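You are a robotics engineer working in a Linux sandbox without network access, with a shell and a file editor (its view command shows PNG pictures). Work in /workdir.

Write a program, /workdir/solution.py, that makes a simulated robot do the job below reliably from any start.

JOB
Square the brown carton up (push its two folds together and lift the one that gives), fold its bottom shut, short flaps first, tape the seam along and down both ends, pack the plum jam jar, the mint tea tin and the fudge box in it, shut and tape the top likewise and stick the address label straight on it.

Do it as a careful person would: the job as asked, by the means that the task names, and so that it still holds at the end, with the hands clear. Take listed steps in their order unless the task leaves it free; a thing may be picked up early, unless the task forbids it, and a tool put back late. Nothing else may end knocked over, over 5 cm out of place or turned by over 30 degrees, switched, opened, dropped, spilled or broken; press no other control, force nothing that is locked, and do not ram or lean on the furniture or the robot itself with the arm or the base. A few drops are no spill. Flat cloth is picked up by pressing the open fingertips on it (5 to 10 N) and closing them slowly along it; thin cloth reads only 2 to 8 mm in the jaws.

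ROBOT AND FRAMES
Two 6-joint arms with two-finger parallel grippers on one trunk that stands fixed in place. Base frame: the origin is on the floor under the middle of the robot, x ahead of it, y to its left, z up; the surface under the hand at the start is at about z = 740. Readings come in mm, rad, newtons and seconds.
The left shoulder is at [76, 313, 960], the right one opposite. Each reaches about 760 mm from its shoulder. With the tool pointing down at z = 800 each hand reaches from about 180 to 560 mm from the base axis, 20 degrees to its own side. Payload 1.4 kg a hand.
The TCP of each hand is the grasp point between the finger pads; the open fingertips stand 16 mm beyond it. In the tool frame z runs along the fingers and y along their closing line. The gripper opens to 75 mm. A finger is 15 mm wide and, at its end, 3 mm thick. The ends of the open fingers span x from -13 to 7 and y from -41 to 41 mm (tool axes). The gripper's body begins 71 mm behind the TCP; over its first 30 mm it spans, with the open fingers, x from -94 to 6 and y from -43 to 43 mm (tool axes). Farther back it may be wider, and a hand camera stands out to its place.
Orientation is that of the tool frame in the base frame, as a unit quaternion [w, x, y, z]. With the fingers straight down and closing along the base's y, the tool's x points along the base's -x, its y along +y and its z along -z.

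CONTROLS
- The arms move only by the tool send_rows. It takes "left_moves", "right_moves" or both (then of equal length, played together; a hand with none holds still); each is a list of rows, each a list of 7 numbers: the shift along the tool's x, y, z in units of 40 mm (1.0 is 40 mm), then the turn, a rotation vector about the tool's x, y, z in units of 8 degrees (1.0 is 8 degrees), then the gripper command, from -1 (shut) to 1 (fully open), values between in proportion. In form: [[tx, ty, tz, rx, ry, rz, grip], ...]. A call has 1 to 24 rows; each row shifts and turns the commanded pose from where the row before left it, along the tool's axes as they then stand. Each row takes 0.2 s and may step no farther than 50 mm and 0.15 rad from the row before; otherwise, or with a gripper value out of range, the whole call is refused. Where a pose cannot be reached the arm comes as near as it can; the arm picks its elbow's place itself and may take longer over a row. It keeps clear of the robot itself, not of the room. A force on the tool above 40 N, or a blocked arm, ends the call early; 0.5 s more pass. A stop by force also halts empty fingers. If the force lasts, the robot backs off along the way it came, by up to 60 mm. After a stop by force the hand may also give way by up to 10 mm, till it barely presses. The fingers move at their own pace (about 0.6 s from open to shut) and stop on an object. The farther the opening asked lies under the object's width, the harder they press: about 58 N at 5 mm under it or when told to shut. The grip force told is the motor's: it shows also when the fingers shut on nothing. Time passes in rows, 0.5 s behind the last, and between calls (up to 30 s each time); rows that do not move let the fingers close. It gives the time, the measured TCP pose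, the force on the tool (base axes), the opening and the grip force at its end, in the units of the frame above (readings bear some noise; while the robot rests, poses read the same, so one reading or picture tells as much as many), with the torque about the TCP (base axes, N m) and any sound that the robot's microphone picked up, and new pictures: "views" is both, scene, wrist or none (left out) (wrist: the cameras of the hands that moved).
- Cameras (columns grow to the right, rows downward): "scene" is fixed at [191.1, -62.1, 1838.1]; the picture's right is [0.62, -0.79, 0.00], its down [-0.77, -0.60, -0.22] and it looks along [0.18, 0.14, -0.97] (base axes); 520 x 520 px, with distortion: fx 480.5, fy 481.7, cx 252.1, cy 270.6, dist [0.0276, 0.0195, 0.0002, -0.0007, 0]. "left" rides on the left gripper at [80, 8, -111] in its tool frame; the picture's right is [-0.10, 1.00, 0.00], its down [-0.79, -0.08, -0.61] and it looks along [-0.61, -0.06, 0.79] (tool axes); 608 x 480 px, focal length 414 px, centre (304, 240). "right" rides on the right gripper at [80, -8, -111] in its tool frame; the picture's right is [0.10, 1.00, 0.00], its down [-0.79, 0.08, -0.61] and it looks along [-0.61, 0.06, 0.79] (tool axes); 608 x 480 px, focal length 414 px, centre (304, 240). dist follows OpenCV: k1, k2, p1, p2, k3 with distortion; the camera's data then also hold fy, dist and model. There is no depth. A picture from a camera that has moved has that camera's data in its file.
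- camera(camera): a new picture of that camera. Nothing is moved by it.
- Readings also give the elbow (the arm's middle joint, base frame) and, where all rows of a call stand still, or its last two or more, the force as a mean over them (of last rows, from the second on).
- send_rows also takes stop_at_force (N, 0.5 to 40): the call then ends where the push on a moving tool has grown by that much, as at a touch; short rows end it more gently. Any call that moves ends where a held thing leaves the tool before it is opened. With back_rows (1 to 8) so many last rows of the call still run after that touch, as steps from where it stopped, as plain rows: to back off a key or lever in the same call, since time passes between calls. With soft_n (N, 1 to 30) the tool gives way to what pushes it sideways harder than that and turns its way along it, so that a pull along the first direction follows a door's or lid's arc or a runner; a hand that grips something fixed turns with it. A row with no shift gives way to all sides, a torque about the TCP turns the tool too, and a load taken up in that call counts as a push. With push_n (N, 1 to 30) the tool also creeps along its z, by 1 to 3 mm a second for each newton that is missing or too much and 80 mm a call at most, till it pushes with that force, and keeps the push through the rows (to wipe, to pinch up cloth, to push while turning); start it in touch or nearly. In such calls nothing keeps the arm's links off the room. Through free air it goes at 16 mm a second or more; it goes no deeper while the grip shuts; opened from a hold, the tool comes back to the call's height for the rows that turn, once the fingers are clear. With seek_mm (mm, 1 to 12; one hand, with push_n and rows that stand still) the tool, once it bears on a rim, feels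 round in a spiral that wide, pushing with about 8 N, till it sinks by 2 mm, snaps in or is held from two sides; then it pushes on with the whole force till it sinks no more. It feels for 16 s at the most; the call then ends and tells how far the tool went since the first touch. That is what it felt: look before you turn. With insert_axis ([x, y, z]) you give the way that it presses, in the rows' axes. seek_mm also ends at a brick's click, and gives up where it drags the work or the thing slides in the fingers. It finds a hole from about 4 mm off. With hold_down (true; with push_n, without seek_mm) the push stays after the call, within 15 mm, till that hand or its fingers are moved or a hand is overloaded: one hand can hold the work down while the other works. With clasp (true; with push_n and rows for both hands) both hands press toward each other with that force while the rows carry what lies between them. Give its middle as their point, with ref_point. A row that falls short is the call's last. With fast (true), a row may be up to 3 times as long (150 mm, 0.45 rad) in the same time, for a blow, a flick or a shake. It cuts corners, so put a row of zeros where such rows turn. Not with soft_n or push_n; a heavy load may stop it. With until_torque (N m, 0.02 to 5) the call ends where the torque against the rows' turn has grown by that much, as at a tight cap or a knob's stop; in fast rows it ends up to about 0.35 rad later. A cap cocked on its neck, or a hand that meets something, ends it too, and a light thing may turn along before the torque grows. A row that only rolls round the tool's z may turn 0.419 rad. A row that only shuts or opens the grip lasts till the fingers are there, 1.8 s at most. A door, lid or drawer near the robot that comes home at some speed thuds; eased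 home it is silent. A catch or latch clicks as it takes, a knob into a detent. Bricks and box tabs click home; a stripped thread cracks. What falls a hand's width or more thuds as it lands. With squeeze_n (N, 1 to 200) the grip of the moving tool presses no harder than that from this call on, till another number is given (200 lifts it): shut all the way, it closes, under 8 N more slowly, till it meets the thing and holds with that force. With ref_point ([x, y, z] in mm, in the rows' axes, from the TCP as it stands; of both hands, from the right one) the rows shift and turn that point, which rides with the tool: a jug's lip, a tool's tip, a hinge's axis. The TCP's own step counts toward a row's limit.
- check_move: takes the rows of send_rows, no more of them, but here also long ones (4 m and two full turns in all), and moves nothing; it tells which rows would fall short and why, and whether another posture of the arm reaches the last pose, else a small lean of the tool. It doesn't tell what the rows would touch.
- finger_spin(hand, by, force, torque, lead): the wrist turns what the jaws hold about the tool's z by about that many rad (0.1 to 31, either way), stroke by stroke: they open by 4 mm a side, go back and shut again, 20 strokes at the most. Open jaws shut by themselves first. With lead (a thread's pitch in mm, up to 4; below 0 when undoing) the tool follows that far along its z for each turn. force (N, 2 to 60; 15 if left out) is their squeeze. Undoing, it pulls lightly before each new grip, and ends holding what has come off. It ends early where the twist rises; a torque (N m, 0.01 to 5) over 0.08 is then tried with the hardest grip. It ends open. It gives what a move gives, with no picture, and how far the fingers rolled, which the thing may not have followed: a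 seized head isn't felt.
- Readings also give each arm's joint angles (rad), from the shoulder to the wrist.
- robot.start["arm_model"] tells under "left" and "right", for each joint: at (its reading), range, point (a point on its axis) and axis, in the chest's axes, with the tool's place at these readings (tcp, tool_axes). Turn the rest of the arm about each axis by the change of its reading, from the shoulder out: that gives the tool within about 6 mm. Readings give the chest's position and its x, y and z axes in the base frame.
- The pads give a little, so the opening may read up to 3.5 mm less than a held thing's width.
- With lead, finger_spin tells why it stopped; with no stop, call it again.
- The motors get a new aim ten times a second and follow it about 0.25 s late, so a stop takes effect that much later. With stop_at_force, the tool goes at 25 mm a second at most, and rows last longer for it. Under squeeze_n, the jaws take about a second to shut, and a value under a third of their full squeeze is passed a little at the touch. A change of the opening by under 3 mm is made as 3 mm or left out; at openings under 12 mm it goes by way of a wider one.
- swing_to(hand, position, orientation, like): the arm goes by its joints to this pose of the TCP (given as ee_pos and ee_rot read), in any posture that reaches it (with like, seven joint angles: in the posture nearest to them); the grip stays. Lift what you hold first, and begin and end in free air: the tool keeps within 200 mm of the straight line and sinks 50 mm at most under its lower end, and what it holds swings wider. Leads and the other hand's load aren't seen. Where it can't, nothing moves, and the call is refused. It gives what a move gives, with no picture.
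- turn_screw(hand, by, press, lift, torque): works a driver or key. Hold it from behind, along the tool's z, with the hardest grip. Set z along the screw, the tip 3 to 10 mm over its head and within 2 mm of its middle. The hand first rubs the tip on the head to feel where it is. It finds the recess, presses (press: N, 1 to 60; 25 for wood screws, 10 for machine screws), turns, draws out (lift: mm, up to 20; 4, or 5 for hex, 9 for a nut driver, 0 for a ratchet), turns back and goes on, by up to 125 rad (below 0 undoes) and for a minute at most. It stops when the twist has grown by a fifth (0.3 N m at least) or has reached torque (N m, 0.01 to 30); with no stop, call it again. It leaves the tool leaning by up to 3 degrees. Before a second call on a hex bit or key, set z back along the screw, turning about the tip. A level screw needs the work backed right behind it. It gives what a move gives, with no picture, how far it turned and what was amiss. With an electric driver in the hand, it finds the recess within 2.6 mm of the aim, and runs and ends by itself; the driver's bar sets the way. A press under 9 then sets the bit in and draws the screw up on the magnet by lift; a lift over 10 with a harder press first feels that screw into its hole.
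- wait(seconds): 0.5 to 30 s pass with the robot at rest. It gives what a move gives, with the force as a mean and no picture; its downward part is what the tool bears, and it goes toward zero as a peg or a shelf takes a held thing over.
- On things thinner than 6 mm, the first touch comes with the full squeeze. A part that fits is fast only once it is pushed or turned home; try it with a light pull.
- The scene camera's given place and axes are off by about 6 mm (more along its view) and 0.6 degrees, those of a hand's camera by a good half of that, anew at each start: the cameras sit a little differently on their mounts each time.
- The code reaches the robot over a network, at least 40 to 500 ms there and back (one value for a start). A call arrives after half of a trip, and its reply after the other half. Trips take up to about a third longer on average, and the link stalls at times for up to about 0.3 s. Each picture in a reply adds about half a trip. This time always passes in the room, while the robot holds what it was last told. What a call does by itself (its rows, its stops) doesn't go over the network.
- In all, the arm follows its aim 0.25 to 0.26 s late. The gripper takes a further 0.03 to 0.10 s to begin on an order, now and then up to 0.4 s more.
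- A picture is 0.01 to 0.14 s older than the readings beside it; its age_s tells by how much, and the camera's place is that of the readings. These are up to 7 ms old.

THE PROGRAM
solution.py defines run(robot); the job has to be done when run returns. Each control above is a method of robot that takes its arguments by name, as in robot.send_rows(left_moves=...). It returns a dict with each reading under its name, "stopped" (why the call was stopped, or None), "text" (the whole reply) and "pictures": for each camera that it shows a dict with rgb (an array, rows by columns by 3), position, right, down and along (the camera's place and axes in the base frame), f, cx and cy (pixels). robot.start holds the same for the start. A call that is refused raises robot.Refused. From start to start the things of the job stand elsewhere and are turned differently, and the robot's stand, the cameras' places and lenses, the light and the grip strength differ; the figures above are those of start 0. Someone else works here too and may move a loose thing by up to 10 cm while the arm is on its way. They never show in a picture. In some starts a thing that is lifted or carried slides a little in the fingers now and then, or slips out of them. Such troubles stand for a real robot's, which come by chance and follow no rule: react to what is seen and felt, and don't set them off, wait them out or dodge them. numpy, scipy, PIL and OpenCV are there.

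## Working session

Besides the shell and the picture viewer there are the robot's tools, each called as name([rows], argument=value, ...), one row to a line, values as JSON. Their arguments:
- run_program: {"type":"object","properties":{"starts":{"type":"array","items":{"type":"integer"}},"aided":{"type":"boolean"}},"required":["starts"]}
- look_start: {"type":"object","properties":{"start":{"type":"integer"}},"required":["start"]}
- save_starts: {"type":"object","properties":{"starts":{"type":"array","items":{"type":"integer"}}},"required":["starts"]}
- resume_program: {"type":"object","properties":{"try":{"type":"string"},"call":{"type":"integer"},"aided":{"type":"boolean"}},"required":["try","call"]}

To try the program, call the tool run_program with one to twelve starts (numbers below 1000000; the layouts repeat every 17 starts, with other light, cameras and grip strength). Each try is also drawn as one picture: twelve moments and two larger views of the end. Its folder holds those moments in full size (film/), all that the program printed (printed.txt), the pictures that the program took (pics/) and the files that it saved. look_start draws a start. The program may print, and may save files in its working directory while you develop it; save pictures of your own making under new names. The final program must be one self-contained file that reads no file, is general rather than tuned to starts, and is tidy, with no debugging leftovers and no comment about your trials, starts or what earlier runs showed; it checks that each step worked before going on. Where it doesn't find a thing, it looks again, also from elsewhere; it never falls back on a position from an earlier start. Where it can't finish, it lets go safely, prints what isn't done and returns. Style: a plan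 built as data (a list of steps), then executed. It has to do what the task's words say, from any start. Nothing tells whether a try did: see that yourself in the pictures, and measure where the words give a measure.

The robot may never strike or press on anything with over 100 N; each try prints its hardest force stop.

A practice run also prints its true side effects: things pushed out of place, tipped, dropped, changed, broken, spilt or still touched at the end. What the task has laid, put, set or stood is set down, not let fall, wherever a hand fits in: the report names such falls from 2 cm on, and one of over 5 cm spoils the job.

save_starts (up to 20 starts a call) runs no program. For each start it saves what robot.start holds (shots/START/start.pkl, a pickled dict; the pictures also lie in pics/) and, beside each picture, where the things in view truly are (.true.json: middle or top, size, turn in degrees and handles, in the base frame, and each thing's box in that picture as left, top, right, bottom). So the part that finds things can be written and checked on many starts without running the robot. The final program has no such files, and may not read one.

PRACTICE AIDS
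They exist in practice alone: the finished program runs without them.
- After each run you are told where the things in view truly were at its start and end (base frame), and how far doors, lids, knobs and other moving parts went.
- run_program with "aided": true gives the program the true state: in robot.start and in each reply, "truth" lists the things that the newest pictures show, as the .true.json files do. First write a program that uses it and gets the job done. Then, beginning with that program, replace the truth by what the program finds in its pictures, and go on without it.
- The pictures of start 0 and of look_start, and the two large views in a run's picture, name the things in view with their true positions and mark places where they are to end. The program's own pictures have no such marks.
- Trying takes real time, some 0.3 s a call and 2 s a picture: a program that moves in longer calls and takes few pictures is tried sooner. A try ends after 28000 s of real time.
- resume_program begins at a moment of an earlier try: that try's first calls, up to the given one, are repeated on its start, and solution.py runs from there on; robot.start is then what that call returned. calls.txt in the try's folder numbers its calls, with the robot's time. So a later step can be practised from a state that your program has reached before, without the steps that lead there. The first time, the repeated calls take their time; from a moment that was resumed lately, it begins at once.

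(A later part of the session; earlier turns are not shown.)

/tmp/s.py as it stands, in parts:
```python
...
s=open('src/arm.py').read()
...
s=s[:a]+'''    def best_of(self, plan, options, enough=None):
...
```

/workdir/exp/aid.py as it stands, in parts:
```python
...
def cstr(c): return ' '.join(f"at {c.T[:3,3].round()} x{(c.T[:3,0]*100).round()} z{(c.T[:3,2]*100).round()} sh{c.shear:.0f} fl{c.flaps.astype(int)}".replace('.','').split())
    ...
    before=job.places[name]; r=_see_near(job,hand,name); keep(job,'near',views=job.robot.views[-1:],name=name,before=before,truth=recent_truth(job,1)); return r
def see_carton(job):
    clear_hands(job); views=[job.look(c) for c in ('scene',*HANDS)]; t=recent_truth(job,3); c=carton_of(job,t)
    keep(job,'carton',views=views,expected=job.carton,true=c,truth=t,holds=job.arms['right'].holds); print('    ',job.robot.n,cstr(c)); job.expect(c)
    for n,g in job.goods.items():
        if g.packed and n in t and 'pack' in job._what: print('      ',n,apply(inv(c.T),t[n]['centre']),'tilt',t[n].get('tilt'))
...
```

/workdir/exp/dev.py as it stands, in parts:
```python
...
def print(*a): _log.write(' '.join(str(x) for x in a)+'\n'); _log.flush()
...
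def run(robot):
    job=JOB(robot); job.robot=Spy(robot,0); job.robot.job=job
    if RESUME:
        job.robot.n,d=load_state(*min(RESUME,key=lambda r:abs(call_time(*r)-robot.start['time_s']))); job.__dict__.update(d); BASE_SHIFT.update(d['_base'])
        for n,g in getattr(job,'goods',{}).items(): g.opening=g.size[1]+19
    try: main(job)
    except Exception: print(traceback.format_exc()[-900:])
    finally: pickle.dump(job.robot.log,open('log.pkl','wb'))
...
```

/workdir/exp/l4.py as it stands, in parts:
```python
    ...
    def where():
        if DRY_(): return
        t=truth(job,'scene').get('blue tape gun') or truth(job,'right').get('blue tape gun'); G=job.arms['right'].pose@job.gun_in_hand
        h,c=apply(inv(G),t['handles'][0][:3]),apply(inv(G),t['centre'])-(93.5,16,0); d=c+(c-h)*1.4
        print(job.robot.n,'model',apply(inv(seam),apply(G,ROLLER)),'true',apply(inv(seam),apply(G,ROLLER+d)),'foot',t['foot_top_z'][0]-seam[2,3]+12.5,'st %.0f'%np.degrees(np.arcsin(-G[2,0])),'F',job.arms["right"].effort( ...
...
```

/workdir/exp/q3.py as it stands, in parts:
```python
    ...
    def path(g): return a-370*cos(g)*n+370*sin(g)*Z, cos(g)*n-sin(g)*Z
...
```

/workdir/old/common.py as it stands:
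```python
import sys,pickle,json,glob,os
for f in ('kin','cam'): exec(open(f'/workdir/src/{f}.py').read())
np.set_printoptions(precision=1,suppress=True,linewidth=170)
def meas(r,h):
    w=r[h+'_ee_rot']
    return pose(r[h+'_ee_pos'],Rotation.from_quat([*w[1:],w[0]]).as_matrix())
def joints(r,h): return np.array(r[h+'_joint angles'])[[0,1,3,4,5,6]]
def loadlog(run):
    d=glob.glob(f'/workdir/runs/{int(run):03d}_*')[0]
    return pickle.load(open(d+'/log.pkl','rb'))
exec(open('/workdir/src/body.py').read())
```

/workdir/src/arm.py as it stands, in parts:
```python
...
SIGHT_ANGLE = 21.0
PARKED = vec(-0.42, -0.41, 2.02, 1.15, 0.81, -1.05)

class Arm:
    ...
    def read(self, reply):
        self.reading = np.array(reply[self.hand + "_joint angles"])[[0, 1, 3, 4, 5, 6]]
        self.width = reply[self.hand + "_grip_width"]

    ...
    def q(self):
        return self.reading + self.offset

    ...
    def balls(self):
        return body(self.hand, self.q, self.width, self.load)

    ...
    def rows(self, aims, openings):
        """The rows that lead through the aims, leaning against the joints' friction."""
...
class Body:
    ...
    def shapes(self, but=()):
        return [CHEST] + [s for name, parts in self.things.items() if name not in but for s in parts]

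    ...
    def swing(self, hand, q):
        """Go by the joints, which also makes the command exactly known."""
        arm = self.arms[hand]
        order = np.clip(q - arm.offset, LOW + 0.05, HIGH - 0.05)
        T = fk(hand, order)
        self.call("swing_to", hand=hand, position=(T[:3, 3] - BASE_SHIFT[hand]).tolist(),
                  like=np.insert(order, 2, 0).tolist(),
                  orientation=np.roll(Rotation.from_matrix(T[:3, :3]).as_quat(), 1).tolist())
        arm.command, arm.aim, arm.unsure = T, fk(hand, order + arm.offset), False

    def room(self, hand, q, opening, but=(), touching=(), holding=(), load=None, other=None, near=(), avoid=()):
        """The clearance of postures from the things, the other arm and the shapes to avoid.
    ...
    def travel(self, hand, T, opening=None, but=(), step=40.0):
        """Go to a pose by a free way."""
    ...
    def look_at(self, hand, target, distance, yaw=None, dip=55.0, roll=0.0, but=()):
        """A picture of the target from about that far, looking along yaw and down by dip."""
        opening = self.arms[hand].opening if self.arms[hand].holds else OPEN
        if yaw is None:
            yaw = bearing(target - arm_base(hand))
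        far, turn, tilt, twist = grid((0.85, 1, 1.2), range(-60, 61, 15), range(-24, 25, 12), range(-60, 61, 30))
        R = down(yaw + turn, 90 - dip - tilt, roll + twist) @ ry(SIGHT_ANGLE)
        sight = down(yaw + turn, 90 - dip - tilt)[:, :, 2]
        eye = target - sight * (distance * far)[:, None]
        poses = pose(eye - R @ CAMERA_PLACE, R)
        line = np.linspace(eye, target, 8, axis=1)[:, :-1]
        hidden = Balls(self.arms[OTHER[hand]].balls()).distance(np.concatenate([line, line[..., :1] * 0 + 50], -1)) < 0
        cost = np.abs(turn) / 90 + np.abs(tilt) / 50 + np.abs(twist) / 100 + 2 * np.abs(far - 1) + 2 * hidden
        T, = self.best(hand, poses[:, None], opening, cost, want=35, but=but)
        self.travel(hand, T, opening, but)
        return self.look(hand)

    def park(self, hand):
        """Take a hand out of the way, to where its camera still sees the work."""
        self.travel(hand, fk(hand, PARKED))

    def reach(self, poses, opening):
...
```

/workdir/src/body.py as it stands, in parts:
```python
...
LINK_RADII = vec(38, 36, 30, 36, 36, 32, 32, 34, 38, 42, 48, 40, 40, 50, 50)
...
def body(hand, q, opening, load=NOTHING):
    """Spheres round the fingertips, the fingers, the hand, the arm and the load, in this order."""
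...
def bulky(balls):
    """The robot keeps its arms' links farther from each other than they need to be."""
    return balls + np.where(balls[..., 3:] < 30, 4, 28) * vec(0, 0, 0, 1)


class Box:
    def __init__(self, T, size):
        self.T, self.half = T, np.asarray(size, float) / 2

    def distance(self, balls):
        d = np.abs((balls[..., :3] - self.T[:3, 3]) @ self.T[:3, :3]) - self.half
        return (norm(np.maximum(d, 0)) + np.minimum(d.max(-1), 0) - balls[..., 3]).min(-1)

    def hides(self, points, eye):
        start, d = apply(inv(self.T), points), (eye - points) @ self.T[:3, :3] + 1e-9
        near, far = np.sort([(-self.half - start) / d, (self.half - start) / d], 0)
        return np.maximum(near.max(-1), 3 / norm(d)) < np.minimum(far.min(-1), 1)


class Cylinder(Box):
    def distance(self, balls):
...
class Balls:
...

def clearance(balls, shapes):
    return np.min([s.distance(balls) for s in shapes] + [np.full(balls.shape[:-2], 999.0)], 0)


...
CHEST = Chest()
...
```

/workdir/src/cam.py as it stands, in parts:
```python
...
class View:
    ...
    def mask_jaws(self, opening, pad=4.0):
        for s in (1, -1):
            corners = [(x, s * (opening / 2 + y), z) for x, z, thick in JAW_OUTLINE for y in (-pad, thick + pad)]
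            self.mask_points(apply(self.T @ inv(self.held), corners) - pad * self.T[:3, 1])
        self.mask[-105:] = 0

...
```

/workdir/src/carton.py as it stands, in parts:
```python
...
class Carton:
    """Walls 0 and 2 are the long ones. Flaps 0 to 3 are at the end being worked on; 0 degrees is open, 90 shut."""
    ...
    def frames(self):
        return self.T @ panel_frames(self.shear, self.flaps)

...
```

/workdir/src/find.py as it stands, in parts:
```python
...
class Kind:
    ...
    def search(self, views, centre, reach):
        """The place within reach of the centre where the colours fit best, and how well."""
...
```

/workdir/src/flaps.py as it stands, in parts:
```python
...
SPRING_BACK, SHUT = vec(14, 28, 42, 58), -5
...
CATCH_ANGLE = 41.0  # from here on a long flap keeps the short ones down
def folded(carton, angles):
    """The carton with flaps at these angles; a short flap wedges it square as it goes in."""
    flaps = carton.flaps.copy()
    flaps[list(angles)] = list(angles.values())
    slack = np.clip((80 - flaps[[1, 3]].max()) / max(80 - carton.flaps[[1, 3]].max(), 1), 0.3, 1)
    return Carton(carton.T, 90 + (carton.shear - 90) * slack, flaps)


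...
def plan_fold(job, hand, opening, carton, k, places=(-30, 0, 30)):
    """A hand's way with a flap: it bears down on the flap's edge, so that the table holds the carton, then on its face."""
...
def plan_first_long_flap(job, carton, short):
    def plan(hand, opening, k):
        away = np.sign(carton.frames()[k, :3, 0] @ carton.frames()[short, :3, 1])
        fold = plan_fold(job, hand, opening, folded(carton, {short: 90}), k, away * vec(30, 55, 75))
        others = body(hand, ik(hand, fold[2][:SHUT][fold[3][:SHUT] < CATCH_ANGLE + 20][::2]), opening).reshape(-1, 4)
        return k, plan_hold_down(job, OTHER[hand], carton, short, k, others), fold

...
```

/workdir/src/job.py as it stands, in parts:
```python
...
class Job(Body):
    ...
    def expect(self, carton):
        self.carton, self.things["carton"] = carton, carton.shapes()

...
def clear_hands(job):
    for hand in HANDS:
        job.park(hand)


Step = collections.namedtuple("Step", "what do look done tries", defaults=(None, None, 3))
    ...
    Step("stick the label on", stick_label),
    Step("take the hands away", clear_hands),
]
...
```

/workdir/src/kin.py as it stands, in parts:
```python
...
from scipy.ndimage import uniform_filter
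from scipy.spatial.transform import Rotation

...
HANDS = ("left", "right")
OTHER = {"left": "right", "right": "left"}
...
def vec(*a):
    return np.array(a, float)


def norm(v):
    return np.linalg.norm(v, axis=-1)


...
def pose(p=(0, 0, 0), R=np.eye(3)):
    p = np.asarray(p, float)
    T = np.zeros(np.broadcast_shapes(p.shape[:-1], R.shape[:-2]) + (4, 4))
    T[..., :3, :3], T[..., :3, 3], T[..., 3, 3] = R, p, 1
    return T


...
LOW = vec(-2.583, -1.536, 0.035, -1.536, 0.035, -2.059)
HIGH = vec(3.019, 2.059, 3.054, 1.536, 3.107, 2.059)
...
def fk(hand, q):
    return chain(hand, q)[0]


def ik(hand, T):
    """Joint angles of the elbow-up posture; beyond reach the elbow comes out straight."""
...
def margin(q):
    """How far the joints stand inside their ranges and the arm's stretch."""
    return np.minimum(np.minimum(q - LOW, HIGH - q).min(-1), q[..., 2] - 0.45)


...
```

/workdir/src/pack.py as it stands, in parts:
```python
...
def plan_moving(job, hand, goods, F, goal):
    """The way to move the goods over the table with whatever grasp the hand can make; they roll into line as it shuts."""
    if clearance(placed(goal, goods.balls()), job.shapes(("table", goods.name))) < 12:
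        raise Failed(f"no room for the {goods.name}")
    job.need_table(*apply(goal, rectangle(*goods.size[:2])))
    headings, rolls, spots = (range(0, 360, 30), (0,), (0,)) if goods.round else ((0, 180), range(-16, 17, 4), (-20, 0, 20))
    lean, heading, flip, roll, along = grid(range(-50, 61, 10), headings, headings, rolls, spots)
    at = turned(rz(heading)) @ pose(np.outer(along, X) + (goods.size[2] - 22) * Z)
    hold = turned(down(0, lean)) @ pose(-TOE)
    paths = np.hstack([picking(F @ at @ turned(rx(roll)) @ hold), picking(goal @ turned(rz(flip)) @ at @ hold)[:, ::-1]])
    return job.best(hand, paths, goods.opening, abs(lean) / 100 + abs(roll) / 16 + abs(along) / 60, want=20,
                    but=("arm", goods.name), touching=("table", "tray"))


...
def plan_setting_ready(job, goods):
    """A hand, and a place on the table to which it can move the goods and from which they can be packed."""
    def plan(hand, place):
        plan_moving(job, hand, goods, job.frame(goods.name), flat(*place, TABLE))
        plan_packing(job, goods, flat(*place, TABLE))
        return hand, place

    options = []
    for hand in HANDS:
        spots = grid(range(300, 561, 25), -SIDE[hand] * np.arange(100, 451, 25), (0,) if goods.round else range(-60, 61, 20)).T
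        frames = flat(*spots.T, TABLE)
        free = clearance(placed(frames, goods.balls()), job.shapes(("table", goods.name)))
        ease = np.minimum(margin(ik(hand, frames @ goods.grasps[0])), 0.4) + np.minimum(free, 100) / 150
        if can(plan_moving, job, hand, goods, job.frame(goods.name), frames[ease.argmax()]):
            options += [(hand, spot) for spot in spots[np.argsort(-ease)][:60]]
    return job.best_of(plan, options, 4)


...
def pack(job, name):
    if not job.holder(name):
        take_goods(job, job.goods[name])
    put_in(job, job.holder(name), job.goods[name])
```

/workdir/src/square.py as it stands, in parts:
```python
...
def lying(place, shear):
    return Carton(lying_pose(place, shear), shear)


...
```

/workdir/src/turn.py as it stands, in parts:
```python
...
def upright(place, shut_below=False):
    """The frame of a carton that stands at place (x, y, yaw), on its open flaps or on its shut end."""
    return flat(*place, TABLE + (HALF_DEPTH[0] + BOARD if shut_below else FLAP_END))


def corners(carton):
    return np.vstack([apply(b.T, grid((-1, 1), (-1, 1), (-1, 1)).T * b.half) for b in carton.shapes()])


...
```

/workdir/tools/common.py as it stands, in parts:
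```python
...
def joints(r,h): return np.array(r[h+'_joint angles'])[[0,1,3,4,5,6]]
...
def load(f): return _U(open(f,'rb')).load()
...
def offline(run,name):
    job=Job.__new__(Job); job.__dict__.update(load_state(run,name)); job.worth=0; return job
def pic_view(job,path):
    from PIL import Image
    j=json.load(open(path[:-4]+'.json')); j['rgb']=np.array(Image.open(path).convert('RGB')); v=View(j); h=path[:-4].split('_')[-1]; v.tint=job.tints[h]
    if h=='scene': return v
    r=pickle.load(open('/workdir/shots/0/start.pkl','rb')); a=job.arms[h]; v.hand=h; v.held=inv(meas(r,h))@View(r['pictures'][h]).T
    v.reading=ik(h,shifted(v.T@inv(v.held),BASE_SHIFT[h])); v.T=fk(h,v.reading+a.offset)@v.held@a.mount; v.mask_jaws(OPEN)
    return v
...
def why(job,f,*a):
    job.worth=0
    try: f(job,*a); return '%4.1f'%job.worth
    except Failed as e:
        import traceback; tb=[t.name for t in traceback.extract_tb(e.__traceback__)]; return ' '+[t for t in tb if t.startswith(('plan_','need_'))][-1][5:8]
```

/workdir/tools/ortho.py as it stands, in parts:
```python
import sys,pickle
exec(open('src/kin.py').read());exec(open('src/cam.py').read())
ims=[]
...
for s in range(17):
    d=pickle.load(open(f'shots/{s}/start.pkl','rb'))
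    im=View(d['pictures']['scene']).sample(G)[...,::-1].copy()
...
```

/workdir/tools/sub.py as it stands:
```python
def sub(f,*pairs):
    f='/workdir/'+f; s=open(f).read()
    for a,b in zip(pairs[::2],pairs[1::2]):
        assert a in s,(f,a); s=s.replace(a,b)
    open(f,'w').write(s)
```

```bash
cd /workdir && cat > /tmp/a.py <<'E'
exec(open('/workdir/tools/common.py').read())
job=offline('90_6','23')
for below,p in [(1,(509,43,-20)),(0,(440,60,-5)),(0,(440,0,-20))]:
    c=Carton(upright(p,below),90,[0,55,0,84]+[90*below]*4); job.expect(c); print(below,p)
    for hand,opening,k in itertools.product(HANDS,(0,30),(0,2)):
        job.worth=0; away = np.sign(c.frames()[k, :3, 0] @ c.frames()[1, :3, 1])
        try: fold = plan_fold(job, hand, opening, folded(c, {1: 90}), k, away * vec(30, 55, 75))
        except Failed: continue
        o='%s %d k%d side %d fold %.1f z%s'%(hand,opening,k,c.frames()[k,1,3]-p[1],job.worth,(fold[2][2,:3,2]*100).round())
        for lim,sh in ((61,0),(43,0),(43,12),(43,24)):
            others = body(hand, ik(hand, fold[2][:SHUT][fold[3][:SHUT] < lim][::2]), opening).reshape(-1, 4)
            b0=bulky; bulky=lambda b: b+np.where(b[...,3:]<30,4,28-sh)*vec(0,0,0,1)
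            o+=' '+why(job,plan_hold_down,OTHER[hand],c,1,k,others); bulky=b0
        print('  ',o)
E
OMP_NUM_THREADS=1 python /tmp/a.py; grep -rn "clear of\|itself" runs/*/out.txt runs/*/printed.txt 2>/dev/null | cut -c1-260 | tail -8
```

```text
1 (509, 43, -20)
   left 0 k0 side -70 fold -1.0 z[-22. -84. -50.]  hol  hol  hol  hol
   left 0 k2 side 70 fold -0.8 z[ 91.  24. -34.]  hol  hol  hol  hol
   left 30 k0 side -70 fold -0.8 z[  0. -87. -50.]  hol  hol  hol  hol
   left 30 k2 side 70 fold -0.7 z[ 61.  61. -50.]  hol  hol  hol  hol
   right 0 k0 side -70 fold -0.9 z[ 87.  -0. -50.]  hol  hol -1.5 -1.5
   right 0 k2 side 70 fold -2.8 z[ 97. -26.  -0.]  hol  hol  hol -1.9
   right 30 k0 side -70 fold -0.8 z[ 84. -22. -50.]  hol  hol  hol  hol
0 (440, 60, -5)
   left 0 k0 side -74 fold -0.9 z[-22. -84. -50.]  hol  hol  hol  hol
   left 0 k2 side 74 fold -0.6 z[ 81.  47. -34.]  hol  hol  hol  hol
   left 30 k0 side -74 fold -0.7 z[-20. -74. -64.]  hol  hol  hol  hol
   left 30 k2 side 74 fold -0.6 z[ 81.  47. -34.]  hol  hol  hol  hol
   right 0 k0 side -74 fold -0.8 z[ 77.  -0. -64.]  hol  hol -2.4 -1.5
   right 0 k2 side 74 fold -1.1 z[  0.  87. -50.]  hol  hol  hol  hol
   right 30 k0 side -74 fold -0.8 z[ 77.  -0. -64.]  hol  hol -2.4 -1.6
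   right 30 k2 side 74 fold -1.0 z[  0.  87. -50.]  hol  hol  hol  hol
0 (440, 0, -20)
   left 0 k0 side -70 fold -1.0 z[-22. -84. -50.]  hol  hol  hol  hol
   left 0 k2 side 70 fold -0.7 z[ 91.  24. -34.]  hol  hol  hol -2.1
   left 30 k0 side -70 fold -0.8 z[  0. -87. -50.]  hol  hol  hol  hol
   left 30 k2 side 70 fold -0.7 z[ 75.  43. -50.]  hol  hol  hol  hol
   right 0 k0 side -70 fold -0.8 z[ 87.  -0. -50.]  hol -1.8 -1.5 -1.5
   right 0 k2 side 70 fold -1.1 z[  0.  87. -50.]  hol  hol  hol  hol
   right 30 k0 side -70 fold -0.7 z[ 84. -22. -50.]  hol  hol  hol  hol
   right 30 k2 side 70 fold -0.9 z[  0.  87. -50.]  hol  hol  hol  hol
```

```bash
cd /workdir && cat > /tmp/a.py <<'E'
exec(open('/workdir/tools/common.py').read())
seen={}; rows=[]
for f in sorted(glob.glob('runs/*/log.pkl')):
    try: L=pickle.load(open(f,'rb'))
    except Exception: continue
    for e in L:
        r=e.get('r',{})
        if 'left_joint angles' not in r: continue
        B=[body(h,joints(r,h),r[h+'_grip_width']) for h in HANDS]
        D=norm(B[0][:,None,:3]-B[1][None,:,:3])-B[0][:,None,3]-B[1][None,:,3]
        big=B[0][:,3]>=30; i,j=np.unravel_index((D-24*big[:,None]-24*big[None]).argmin(),D.shape)
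        m=re.search(r'[^\n]*(fell short|out of reach|other arm|own body|itself)[^\n]*',r.get('text',''))
        rows.append((D[i,j]-8-24*big[i]-24*big[j],f[5:17],e['n'],i-len(big),j-len(big),D[i,j],m[0][:170] if m else ''))
rows.sort(key=lambda r:r[0])
for r in rows[:28]: print('%.0f %s %d %d %d d%.0f %s'%r)
print()
for r in [r for r in rows if r[-1]][:12]: print('%.0f %s %d %d %d d%.0f %s'%r)
E
OMP_NUM_THREADS=1 python /tmp/a.py
```

```text
Traceback (most recent call last):
  File "/tmp/a.py", line 7, in <module>
    r=e.get('r',{})
      ^^^^^
AttributeError: 'tuple' object has no attribute 'get'
```

```bash
cd /workdir && sed -i "s/        r=e.get('r',{})/        if not isinstance(e,dict): continue\n        r=e.get('r',{})/" /tmp/a.py && OMP_NUM_THREADS=1 python /tmp/a.py
```

```text
-57 090_start6/l 569 -8 -14 d-1 
-56 062_start10/ 314 -14 -14 d-0 right hand out of reach, approached as far as the arm can: row 1 (row 1: the arm would meet the other arm; short by 17.0 mm and 0.035 rad)
-56 062_start10/ 313 -14 -14 d0 right hand out of reach, approached as far as the arm can: row 21 (row 21: the arm would meet the other arm; short by 7.0 mm and 0.035 rad)
-50 086_start6/l 194 -9 -14 d6 
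-50 086_start6/l 190 -9 -14 d6 
-49 076_start10/ 478 -14 -10 d7 
-48 086_start6/l 191 -9 -14 d8 
-47 090_start6/l 570 -8 -14 d9 
-46 076_start10/ 477 -14 -12 d10 
-46 076_start10/ 476 -14 -12 d10 
-44 076_start10/ 474 -14 -12 d12 
-44 076_start10/ 475 -14 -12 d12 
-43 086_start6/l 192 -9 -14 d13 
-42 051_start10/ 194 -14 -9 d14 
-41 086_start6/l 193 -9 -14 d15 
-38 090_start6/l 571 -8 -14 d18 
-34 051_start10/ 193 -14 -12 d22 
-34 090_start6/l 572 -8 -14 d22 
-34 051_start10/ 192 -14 -12 d22 
-33 051_start10/ 191 -14 -12 d23 
-30 029_start10/ 118 -14 -16 d2 
-30 029_start10/ 116 -14 -16 d2 
-28 051_start10/ 190 -14 -12 d28 
-26 062_start10/ 307 -14 -15 d30 
-22 062_start10/ 311 -14 -15 d34 
-21 052_start10/ 264 -14 -27 d11 
-20 062_start10/ 308 -14 -15 d36 
-14 053_start10/ 264 -14 -32 d18 

-56 062_start10/ 314 -14 -14 d-0 right hand out of reach, approached as far as the arm can: row 1 (row 1: the arm would meet the other arm; short by 17.0 mm and 0.035 rad)
-56 062_start10/ 313 -14 -14 d0 right hand out of reach, approached as far as the arm can: row 21 (row 21: the arm would meet the other arm; short by 7.0 mm and 0.035 rad)
14 052_start10/ 274 -6 -72 d46 right hand out of reach, approached as far as the arm can: row 6 (row 6: the arm would meet the other arm; short by 4.0 mm and 0.017 rad)
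15 056_start10/ 272 -5 -72 d47 right hand out of reach, approached as far as the arm can: row 14 (row 14: the arm would meet the other arm; short by 6.0 mm and 0.017 rad)
30 035_start10/ 113 -2 -15 d86 right hand out of reach, approached as far as the arm can: row 19 (row 19: the arm would meet the robot's body; short by 5.0 mm and 0.017 rad)
85 004_start4/l 13 -43 -12 d117 left hand out of reach, approached as far as the arm can: row 14 (row 14: joint 4 at its end (1 is at the shoulder); short by 20.0 mm and 0.052 rad)
444 030_start10/ 75 -1 -1 d500 right hand out of reach, approached as far as the arm can: row 1 (row 1: the arm can't take that pose from this posture; short by 0.0 mm and 0.052 rad)
```

```bash
cd /workdir && cat > /tmp/e.py <<'E'
import sys; sys.path.insert(0,'/workdir/tools')
from sub import sub
sub('src/body.py','np.where(balls[..., 3:] < 30, 4, 28) * vec(0, 0, 0, 1)','np.interp(balls[..., 3:], (20, 30, 38, 42), (4, 10, 12, 28)) * vec(0, 0, 0, 1)')
sub('src/flaps.py','[fold[3][:SHUT] < CATCH_ANGLE + 20][::2]','[fold[3][:SHUT] < CATCH_ANGLE + 12]')
E
python /tmp/e.py; cat > /tmp/a.py <<'E'
exec(open('/workdir/tools/common.py').read())
job=offline('90_6','23')
for below in (1,0):
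  for p in [(509,43,-20),(500,0,-20),(440,60,-5),(440,0,-20),(400,30,-15),(470,80,-25)]:
    c=Carton(upright(p,below),90,[0,55,0,84]+[90*below]*4); job.expect(c); t=time.time(); job.worth=0
    try: k,hold,fold=plan_first_long_flap(job,c,1)
    except Failed: print(below,p,'fail'); continue
    hand=fold[0]; h=OTHER[hand]; q=ik(hand,fold[2]); o=body(h,ik(h,hold[5]),0)
    print(below,p,k,hand,fold[1],'%.1f %.1fs'%(job.worth,time.time()-t),job.room(hand,q[:7],fold[1],but=('carton',),other=o))
import cProfile; cProfile.run('plan_first_long_flap(job,Carton(upright((440,0,-20)),90,[0,55,0,84,0,0,0,0]),1)','/tmp/prof')
import pstats; pstats.Stats('/tmp/prof').sort_stats('tottime').print_stats(8)
E
OMP_NUM_THREADS=1 python /tmp/a.py | grep -v '^$'
```

```text
1 (509, 43, -20) 0 right 0 -2.3 10.8s [33.6 39.2 40.2 33.6 26.6 21.3 15.9]
1 (500, 0, -20) 0 right 0 -2.4 13.4s [44.3 39.2 40.2 33.6 26.6 22.  19.6]
1 (440, 60, -5) 0 right 0 -2.0 17.8s [29.1 39.9 43.7 37.  29.8 24.2 21.4]
1 (440, 0, -20) 2 left 0 -2.1 17.2s [16.9 17.9 19.3 17.  12.7  8.6  8.2]
1 (400, 30, -15) 2 left 0 -1.9 21.3s [39.6 37.5 35.3 31.7 28.5 25.2 25.3]
1 (470, 80, -25) 0 right 0 -3.0 14.3s [ 1.9 23.5 29.6 24.9 20.9 19.3 21.3]
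0 (509, 43, -20) 0 right 0 -3.0 8.4s [51.2 45.9 44.7 36.8 26.9 16.9  8.7]
0 (500, 0, -20) 0 right 0 -2.8 9.4s [32.7 31.4 32.4 25.1 17.  11.7 10.7]
0 (440, 60, -5) 0 right 0 -2.7 13.2s [36.1 39.4 41.3 33.1 23.2 13.8  6.4]
0 (440, 0, -20) 0 right 0 -2.2 13.9s [44.3 39.2 40.2 33.6 26.6 22.  19.6]
0 (400, 30, -15) 0 right 0 -2.2 16.7s [46.2 40.5 41.4 34.2 25.9 19.6 18.1]
0 (470, 80, -25) fail
Tue Dec 29 04:54:54 2026    /tmp/prof
         322137 function calls in 14.675 seconds
   Ordered by: internal time
   List reduced from 200 to 8 due to restriction <8>
   ncalls  tottime  percall  cumtime  percall filename:lineno(function)
      570    7.457    0.013    8.400    0.015 <string>:385(distance)
    22819    4.069    0.000    4.069    0.000 {method 'reduce' of 'numpy.ufunc' objects}
     6008    1.118    0.000    4.197    0.001 <string>:364(distance)
       40    0.435    0.011    0.548    0.014 <string>:189(ik)
        8    0.237    0.030    3.141    0.393 <string>:1520(plan_fold)
     3991    0.080    0.000    0.090    0.000 <string>:63(about)
        8    0.075    0.009   11.513    1.439 <string>:1574(plan_hold_down)
```

```bash
cd /workdir && grep -n "\.distance(" src/*.py exp/aid.py | cut -c1-170; cat > /tmp/e.py <<'E'
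import sys; sys.path.insert(0,'/workdir/tools')
from sub import sub
sub('src/body.py','''        self.T, self.half = T, np.asarray(size, float) / 2

    def distance(self, balls):
        d = np.abs((balls[..., :3] - self.T[:3, 3]) @ self.T[:3, :3]) - self.half
        return (norm(np.maximum(d, 0)) + np.minimum(d.max(-1), 0) - balls[..., 3]).min(-1)
''','''        self.T, self.half = T, np.asarray(size, float) / 2

    def bounds(self):
        return self.T[:3, 3] + np.outer((-1, 1), np.abs(self.T[:3, :3]) @ self.half)

    def beyond(self, points):
        return np.abs(self.T[:3, :3].T @ (points - self.T[:3, 3:])) - self.half[:, None]

    def distances(self, balls):
        """The gap to each ball; here the balls stand in columns."""
        d = self.beyond(balls[:3])
        return np.sqrt(np.sum(np.maximum(d, 0) ** 2, 0)) + np.minimum(d.max(0), 0) - balls[3]
''','''    def distance(self, balls):
        p = (balls[..., :3] - self.T[:3, 3]) @ self.T[:3, :3]
        d = np.stack([norm(p[..., :2]), np.abs(p[..., 2])], -1) - self.half[1:]
        return (norm(np.maximum(d, 0)) + np.minimum(d.max(-1), 0) - balls[..., 3]).min(-1)
''','''    def beyond(self, points):
        x, y, z = self.T[:3, :3].T @ (points - self.T[:3, 3:])
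        return np.array([np.hypot(x, y), np.abs(z)]) - self.half[1:, None]
''','''    def distance(self, balls):
        a, b = balls[..., :3], self.balls[:, :3]
        squared = np.sum(a * a, -1)[..., None] + np.sum(b * b, -1) - 2 * a @ b.T
        return ((np.sqrt(np.maximum(squared, 0)) - self.balls[:, 3]).min(-1) - balls[..., 3]).min(-1)
''','''    def bounds(self):
        return np.min(self.balls[:, :3] - self.balls[:, 3:], 0), np.max(self.balls[:, :3] + self.balls[:, 3:], 0)

    def distances(self, balls):
        gaps = cdist(self.balls[:, :3], balls[:3].T)
        gaps -= self.balls[:, 3:]
        return gaps.min(0) - balls[3]
''','''    def distance(self, balls):
        return super().distance(balls + (balls[..., 3:] == LINK_RADII[-1]) * vec(0, 0, 500, 0))
''','''    def distances(self, balls):
        return super().distances(balls) + 500 * (balls[3] == LINK_RADII[-1])
''','''def clearance(balls, shapes):
    return np.min([s.distance(balls) for s in shapes] + [np.full(balls.shape[:-2], 999.0)], 0)
''','''def clearance(balls, shapes, far=50.0):
    """The least gap between each set of balls and the shapes, where it is under far."""
    columns = np.ascontiguousarray(balls.reshape(-1, 4).T)
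    lows, highs = columns[:3] - columns[3] - far, columns[:3] + columns[3] + far
    lowest, highest, gaps = lows.min(1), highs.max(1), np.full(columns.shape[1], far)
    for shape in shapes:
        low, high = shape.bounds()
        if np.all(lowest < high) and np.all(highest > low):
            near = np.flatnonzero(np.all((lows < high[:, None]) & (highs > low[:, None]), 0))
            gaps[near] = np.minimum(gaps[near], shape.distances(columns[:, near]))
    return gaps.reshape(balls.shape[:-1]).min(-1)
''')
sub('src/kin.py','from scipy.spatial.transform','from scipy.spatial.distance import cdist\nfrom scipy.spatial.transform')
sub('src/arm.py','Balls(self.arms[OTHER[hand]].balls()).distance(np.concatenate([line, line[..., :1] * 0 + 50], -1)) < 0','clearance(np.insert(line, 3, 50, -1), [Balls(self.arms[OTHER[hand]].balls())]) < 0')
sub('src/pack.py','''job.shapes(("table", goods.name)))
        ease''','''job.shapes(("table", goods.name)), 100.0)
        ease''','np.minimum(free, 100) / 150','free / 150')
sub('src/flaps.py','[fold[3][:SHUT] < CATCH_ANGLE + 12]','[fold[3][:SHUT] < CATCH_ANGLE + 12][::-2]')
E
python /tmp/e.py; OMP_NUM_THREADS=1 python /tmp/a.py | grep -v '^$' | cut -c1-150
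```

```text
src/arm.py:302:        hidden = Balls(self.arms[OTHER[hand]].balls()).distance(np.concatenate([line, line[..., :1] * 0 + 50], -1)) < 0
src/body.py:119:        return super().distance(balls + (balls[..., 3:] == LINK_RADII[-1]) * vec(0, 0, 500, 0))
src/body.py:128:    return np.min([s.distance(balls) for s in shapes] + [np.full(balls.shape[:-2], 999.0)], 0)
1 (509, 43, -20) 0 right 0 -2.3 3.1s [33.6 39.2 40.2 33.6 26.6 21.3 15.9]
1 (500, 0, -20) 0 right 0 -2.4 3.9s [44.3 39.2 40.2 33.6 26.6 22.  19.6]
1 (440, 60, -5) 0 right 0 -2.0 4.8s [29.1 39.9 43.7 37.  29.8 24.2 21.4]
1 (440, 0, -20) 2 left 0 -2.0 5.2s [16.9 17.9 19.3 17.  12.7  8.6  8.2]
1 (400, 30, -15) 2 left 0 -1.9 5.9s [39.6 37.5 35.3 31.7 28.5 25.2 25.3]
1 (470, 80, -25) 0 right 0 -2.3 4.3s [-1.9 24.  30.3 26.3 23.1 15.9 10.6]
0 (509, 43, -20) 0 right 0 -3.0 2.3s [50.  45.9 44.7 36.8 26.9 16.9  8.7]
0 (500, 0, -20) 0 right 0 -2.8 2.8s [32.7 31.4 32.4 25.1 17.  11.7 10.7]
0 (440, 60, -5) 0 right 0 -2.7 3.3s [36.1 39.4 41.3 33.1 23.2 13.8  6.4]
0 (440, 0, -20) 0 right 0 -2.2 3.6s [44.3 39.2 40.2 33.6 26.6 22.  19.6]
0 (400, 30, -15) 0 right 0 -2.2 3.7s [46.2 40.5 41.4 34.2 25.9 19.6 18.1]
0 (470, 80, -25) fail
Tue Dec 29 04:56:17 2026    /tmp/prof
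         417307 function calls in 3.854 seconds
   Ordered by: internal time
   List reduced from 214 to 8 due to restriction <8>
   ncalls  tottime  percall  cumtime  percall filename:lineno(function)
      228    1.088    0.005    1.088    0.005 {built-in method scipy.spatial._distance_pybind.cdist_euclidean}
    26478    0.524    0.000    0.524    0.000 {method 'reduce' of 'numpy.ufunc' objects}
       40    0.408    0.010    0.513    0.013 <string>:190(ik)
        8    0.243    0.030    0.775    0.097 <string>:1539(plan_fold)
     1404    0.221    0.000    2.071    0.001 <string>:421(clearance)
      228    0.167    0.001    1.484    0.007 <string>:395(distances)
     4003    0.074    0.000    0.083    0.000 <string>:64(about)
        8    0.065    0.008    3.064    0.383 <string>:1593(plan_hold_down)
```

```bash
cd /workdir && ls runs/086_start6/data runs/087_start6/data runs/090_start6/data | grep carton | tr '\n' ' '; cat > /tmp/a.py <<'E'
exec(open('/workdir/tools/common.py').read())
F=sorted(glob.glob('runs/086_start6/data/*carton.pkl')); G=sorted(glob.glob('runs/090_start6/data/*carton.pkl'))
rows=[]
for f in (F[2],F[7],G[3]):
    d=load(f); ims=[]
    for v in d['views']:
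        im=v.rgb.copy(); im[v.mask==0]//=2; ims.append(cv2.resize(im,(int(im.shape[1]*400/im.shape[0]),400),interpolation=cv2.INTER_AREA))
    rows.append(np.hstack(ims)); print(f,d['step'])
cv2.imwrite('/tmp/v.png',np.vstack(rows)[...,::-1])
for v in d['views'][1:]: print(v.T)
E
OMP_NUM_THREADS=1 python /tmp/a.py
```

```text
0051_carton.pkl 0061_carton.pkl 0083_carton.pkl 0104_carton.pkl 0123_carton.pkl 0141_carton.pkl 0155_carton.pkl 0170_carton.pkl 0183_carton.pkl 0203_carton.pkl 0218_carton.pkl 0231_carton.pkl 0236_carton.pkl 0260_carton.pkl 0284_carton.pkl 0308_carton.pkl 0316_carton.pkl 0341_carton.pkl 0355_carton.pkl 0366_carton.pkl 0377_carton.pkl 0388_carton.pkl 0399_carton.pkl 0423_carton.pkl 0456_carton.pkl 0497_carton.pkl 0510_carton.pkl 0524_carton.pkl 0538_carton.pkl 0550_carton.pkl 0562_carton.pkl 0582_carton.pkl 0595_carton.pkl 0600_carton.pkl 0658_carton.pkl runs/086_start6/data/0083_carton.pkl lift the fold that gives
runs/086_start6/data/0170_carton.pkl crease the bottom's near short flap
runs/090_start6/data/0510_carton.pkl fold the top's near short flap
[[   0.8    0.     0.7  229.9]
 [   0.7   -0.1   -0.7  414.7]
 [   0.1    1.    -0.1 1056.6]
 [   0.     0.     0.     1. ]]
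[[  -0.7   -0.     0.7  207. ]
 [   0.7    0.1    0.7 -411.4]
 [  -0.1    1.    -0.1 1061.7]
 [   0.     0.     0.     1. ]]
```

View /tmp/v.png

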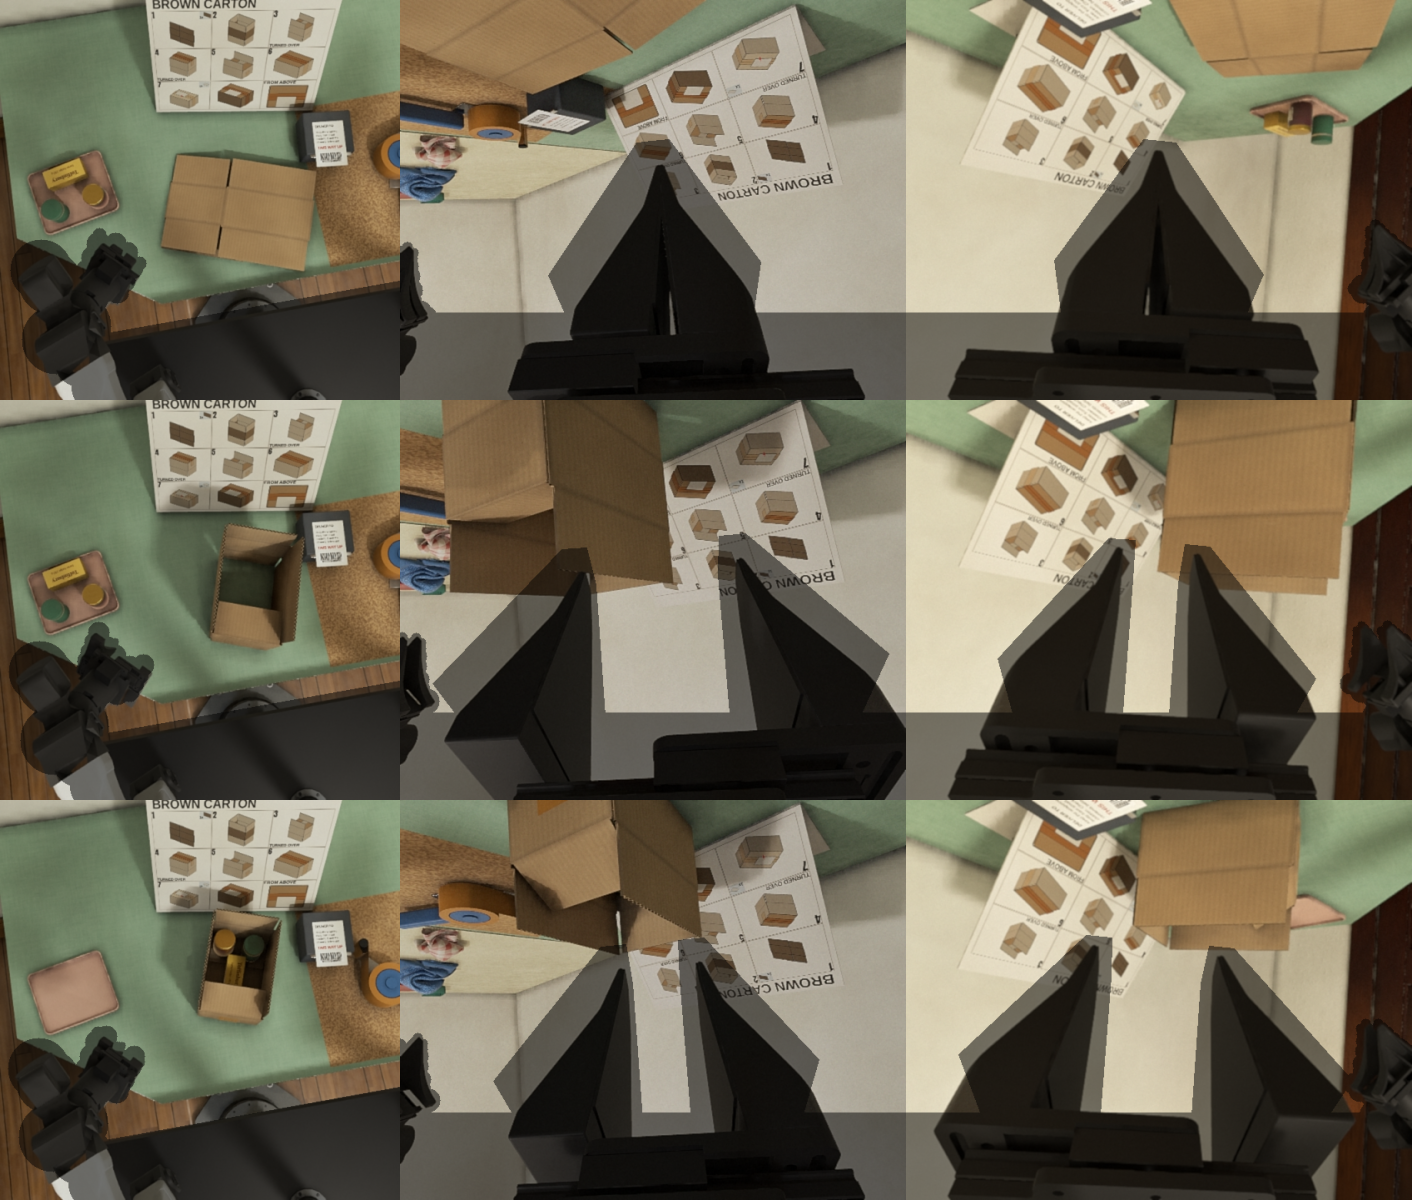

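```bash
cd /workdir && cat > /tmp/a.py <<'E'
exec(open('/workdir/tools/common.py').read())
import copy
d=load(sorted(glob.glob('runs/086_start6/data/*carton.pkl'))[2]); v0=d['views'][1]; h='left'
v=copy.copy(v0); v.mask=np.ones_like(v.mask); v.T=v0.held.copy(); v.mask_jaws(0); M=v.mask
held=v0.held
rng=np.random.default_rng(0)
pts=np.vstack([corners(Carton(upright(p,b),90,[0]*4+[90*b]*4)) for p in [(420,40,-10),(500,20,-20),(460,0,-15),(440,80,-5)] for b in (0,1)]+[corners(lying((420,50,-5),s)) for s in (5,50,90)])
cams=[pickle.load(open(f'shots/{s}/start.pkl','rb'))['pictures']['scene']['position'] for s in range(17)]; print(np.array(cams).round().tolist())
def rate(q):
    T=fk(h,q)@held; c=np.einsum('nij,nkj->nki',np.swapaxes(T[:,:3,:3],1,2),pts-T[:,None,:3,3]); px=(c[...,:2]/np.maximum(c[...,2:],1)*414+(304,240)).astype(int)
    ok=(px[...,0]>5)&(px[...,0]<603)&(px[...,1]>5)&(px[...,1]<475); ok&=M[np.clip(px[...,1],0,479),np.clip(px[...,0],0,607)]>0
    B=body(h,q,0); work=clearance(B,[Box(pose((520,0,900)),(460,440,700))],100.); low=clearance(B,[Box(pose((600,300,740)),(800,900,400)),CHEST],100.)
    return ok.mean(1)-np.maximum(0.35-margin(q),0)*2-np.maximum(60-work,0)/100-np.maximum(40-low,0)/100-c[...,2].mean(1)/2500-0.05*norm(q-vec(-0.45,0.1,1.9,0.9,1.2,-0.4)),ok.mean(1),c[...,2].mean(1)
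print(rate(PARKED[None]))
for seed in range(5):
    q=rng.uniform(LOW,HIGH,(6000,6)); q[:,0]=rng.uniform(-1.3,0,6000)
    for it in range(14):
        r=rate(q)[0]; b=q[np.argsort(-r)[:(8 if it else 4)]]; q=np.vstack([b,np.repeat(b,60,0)+rng.normal(0,0.3*0.8**it,(len(b)*60,6))])
    q=b[0]; T=fk(h,q); np.set_printoptions(precision=2); print(q,np.ravel(rate(q[None])),'tcp',T[:3,3].round(),'z',T[:3,2],'eye',(T@held)[:3,3].round(),(T@held)[:3,2])
E
OMP_NUM_THREADS=1 python /tmp/a.py
```

```text
[[191.0, -62.0, 1838.0], [23.0, 93.0, 1857.0], [300.0, -501.0, 1643.0], [140.0, 266.0, 1809.0], [38.0, -301.0, 2121.0], [83.0, 316.0, 2119.0], [274.0, 193.0, 1807.0], [290.0, 128.0, 1867.0], [223.0, 280.0, 1831.0], [108.0, 180.0, 1812.0], [249.0, 118.0, 1857.0], [712.0, 435.0, 1533.0], [210.0, -636.0, 1490.0], [129.0, -87.0, 1908.0], [180.0, 69.0, 1813.0], [53.0, 85.0, 2107.0], [214.0, 28.0, 1854.0]]
(array([0.4]), array([0.7]), array([461.3]))
[-0.59 -0.63  2.02  1.18  0.84 -1.53] [  0.67   0.96 534.35] tcp [ 283.  356. 1084.] z [ 0.71 -0.33 -0.63] eye [ 199.  460. 1110.] [ 0.6  -0.78 -0.17]
[-0.39 -0.94  2.06  1.15  1.01 -1.4 ] [  0.68   0.97 540.29] tcp [ 245.  322. 1117.] z [ 0.8  -0.24 -0.55] eye [ 156.  422. 1145.] [ 0.63 -0.75 -0.19]
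[-0.55 -0.42  1.94  1.12  0.82 -1.58] [  0.68   0.95 523.97] tcp [ 327.  367. 1076.] z [ 0.66 -0.4  -0.64] eye [ 252.  479. 1102.] [ 0.53 -0.83 -0.17]
[-0.55 -0.49  1.93  1.15  0.83 -1.58] [  0.67   0.95 529.97] tcp [ 314.  362. 1091.] z [ 0.68 -0.37 -0.63] eye [ 237.  473. 1118.] [ 0.55 -0.82 -0.18]
[-0.52 -0.7   2.04  1.16  0.91 -1.44] [  0.67   0.96 531.81] tcp [ 276.  344. 1088.] z [ 0.72 -0.3  -0.63] eye [ 189.  446. 1116.] [ 0.62 -0.76 -0.19]
```

```bash
cd /workdir && cat > /tmp/e.py <<'E'
import sys; sys.path.insert(0,'/workdir/tools')
from sub import sub
sub('src/arm.py','vec(-0.42, -0.41, 2.02, 1.15, 0.81, -1.05)','vec(-0.52, -0.6, 2.0, 1.15, 0.87, -1.5)','''        self.travel(hand, fk(hand, PARKED))
''','''        if np.abs(self.arms[hand].q - PARKED).max() > 0.06 or self.arms[hand].opening:
            self.travel(hand, fk(hand, PARKED), 0)
''')
sub('src/job.py','Step("take the hands away", clear_hands)','Step("take the hands away", clear_hands, see_carton)')
sub('exp/aid.py','''def see_carton(job):
    clear_hands(job);''','''def see_carton(job):
    if getattr(job,'_seen',0)==job.robot.n: return
    clear_hands(job);''',"print('    ',job.robot.n,cstr(c)); job.expect(c)","print('    ',job.robot.n,cstr(c)); job.expect(c); job._seen=job.robot.n")
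E
python /tmp/e.py; tools/b exp/all.py; df -h /workdir | tail -1; du -sh runs/090_start6
```

```text
/dev/vda        252G  5.4G   76G   7% /
127M	runs/090_start6
```

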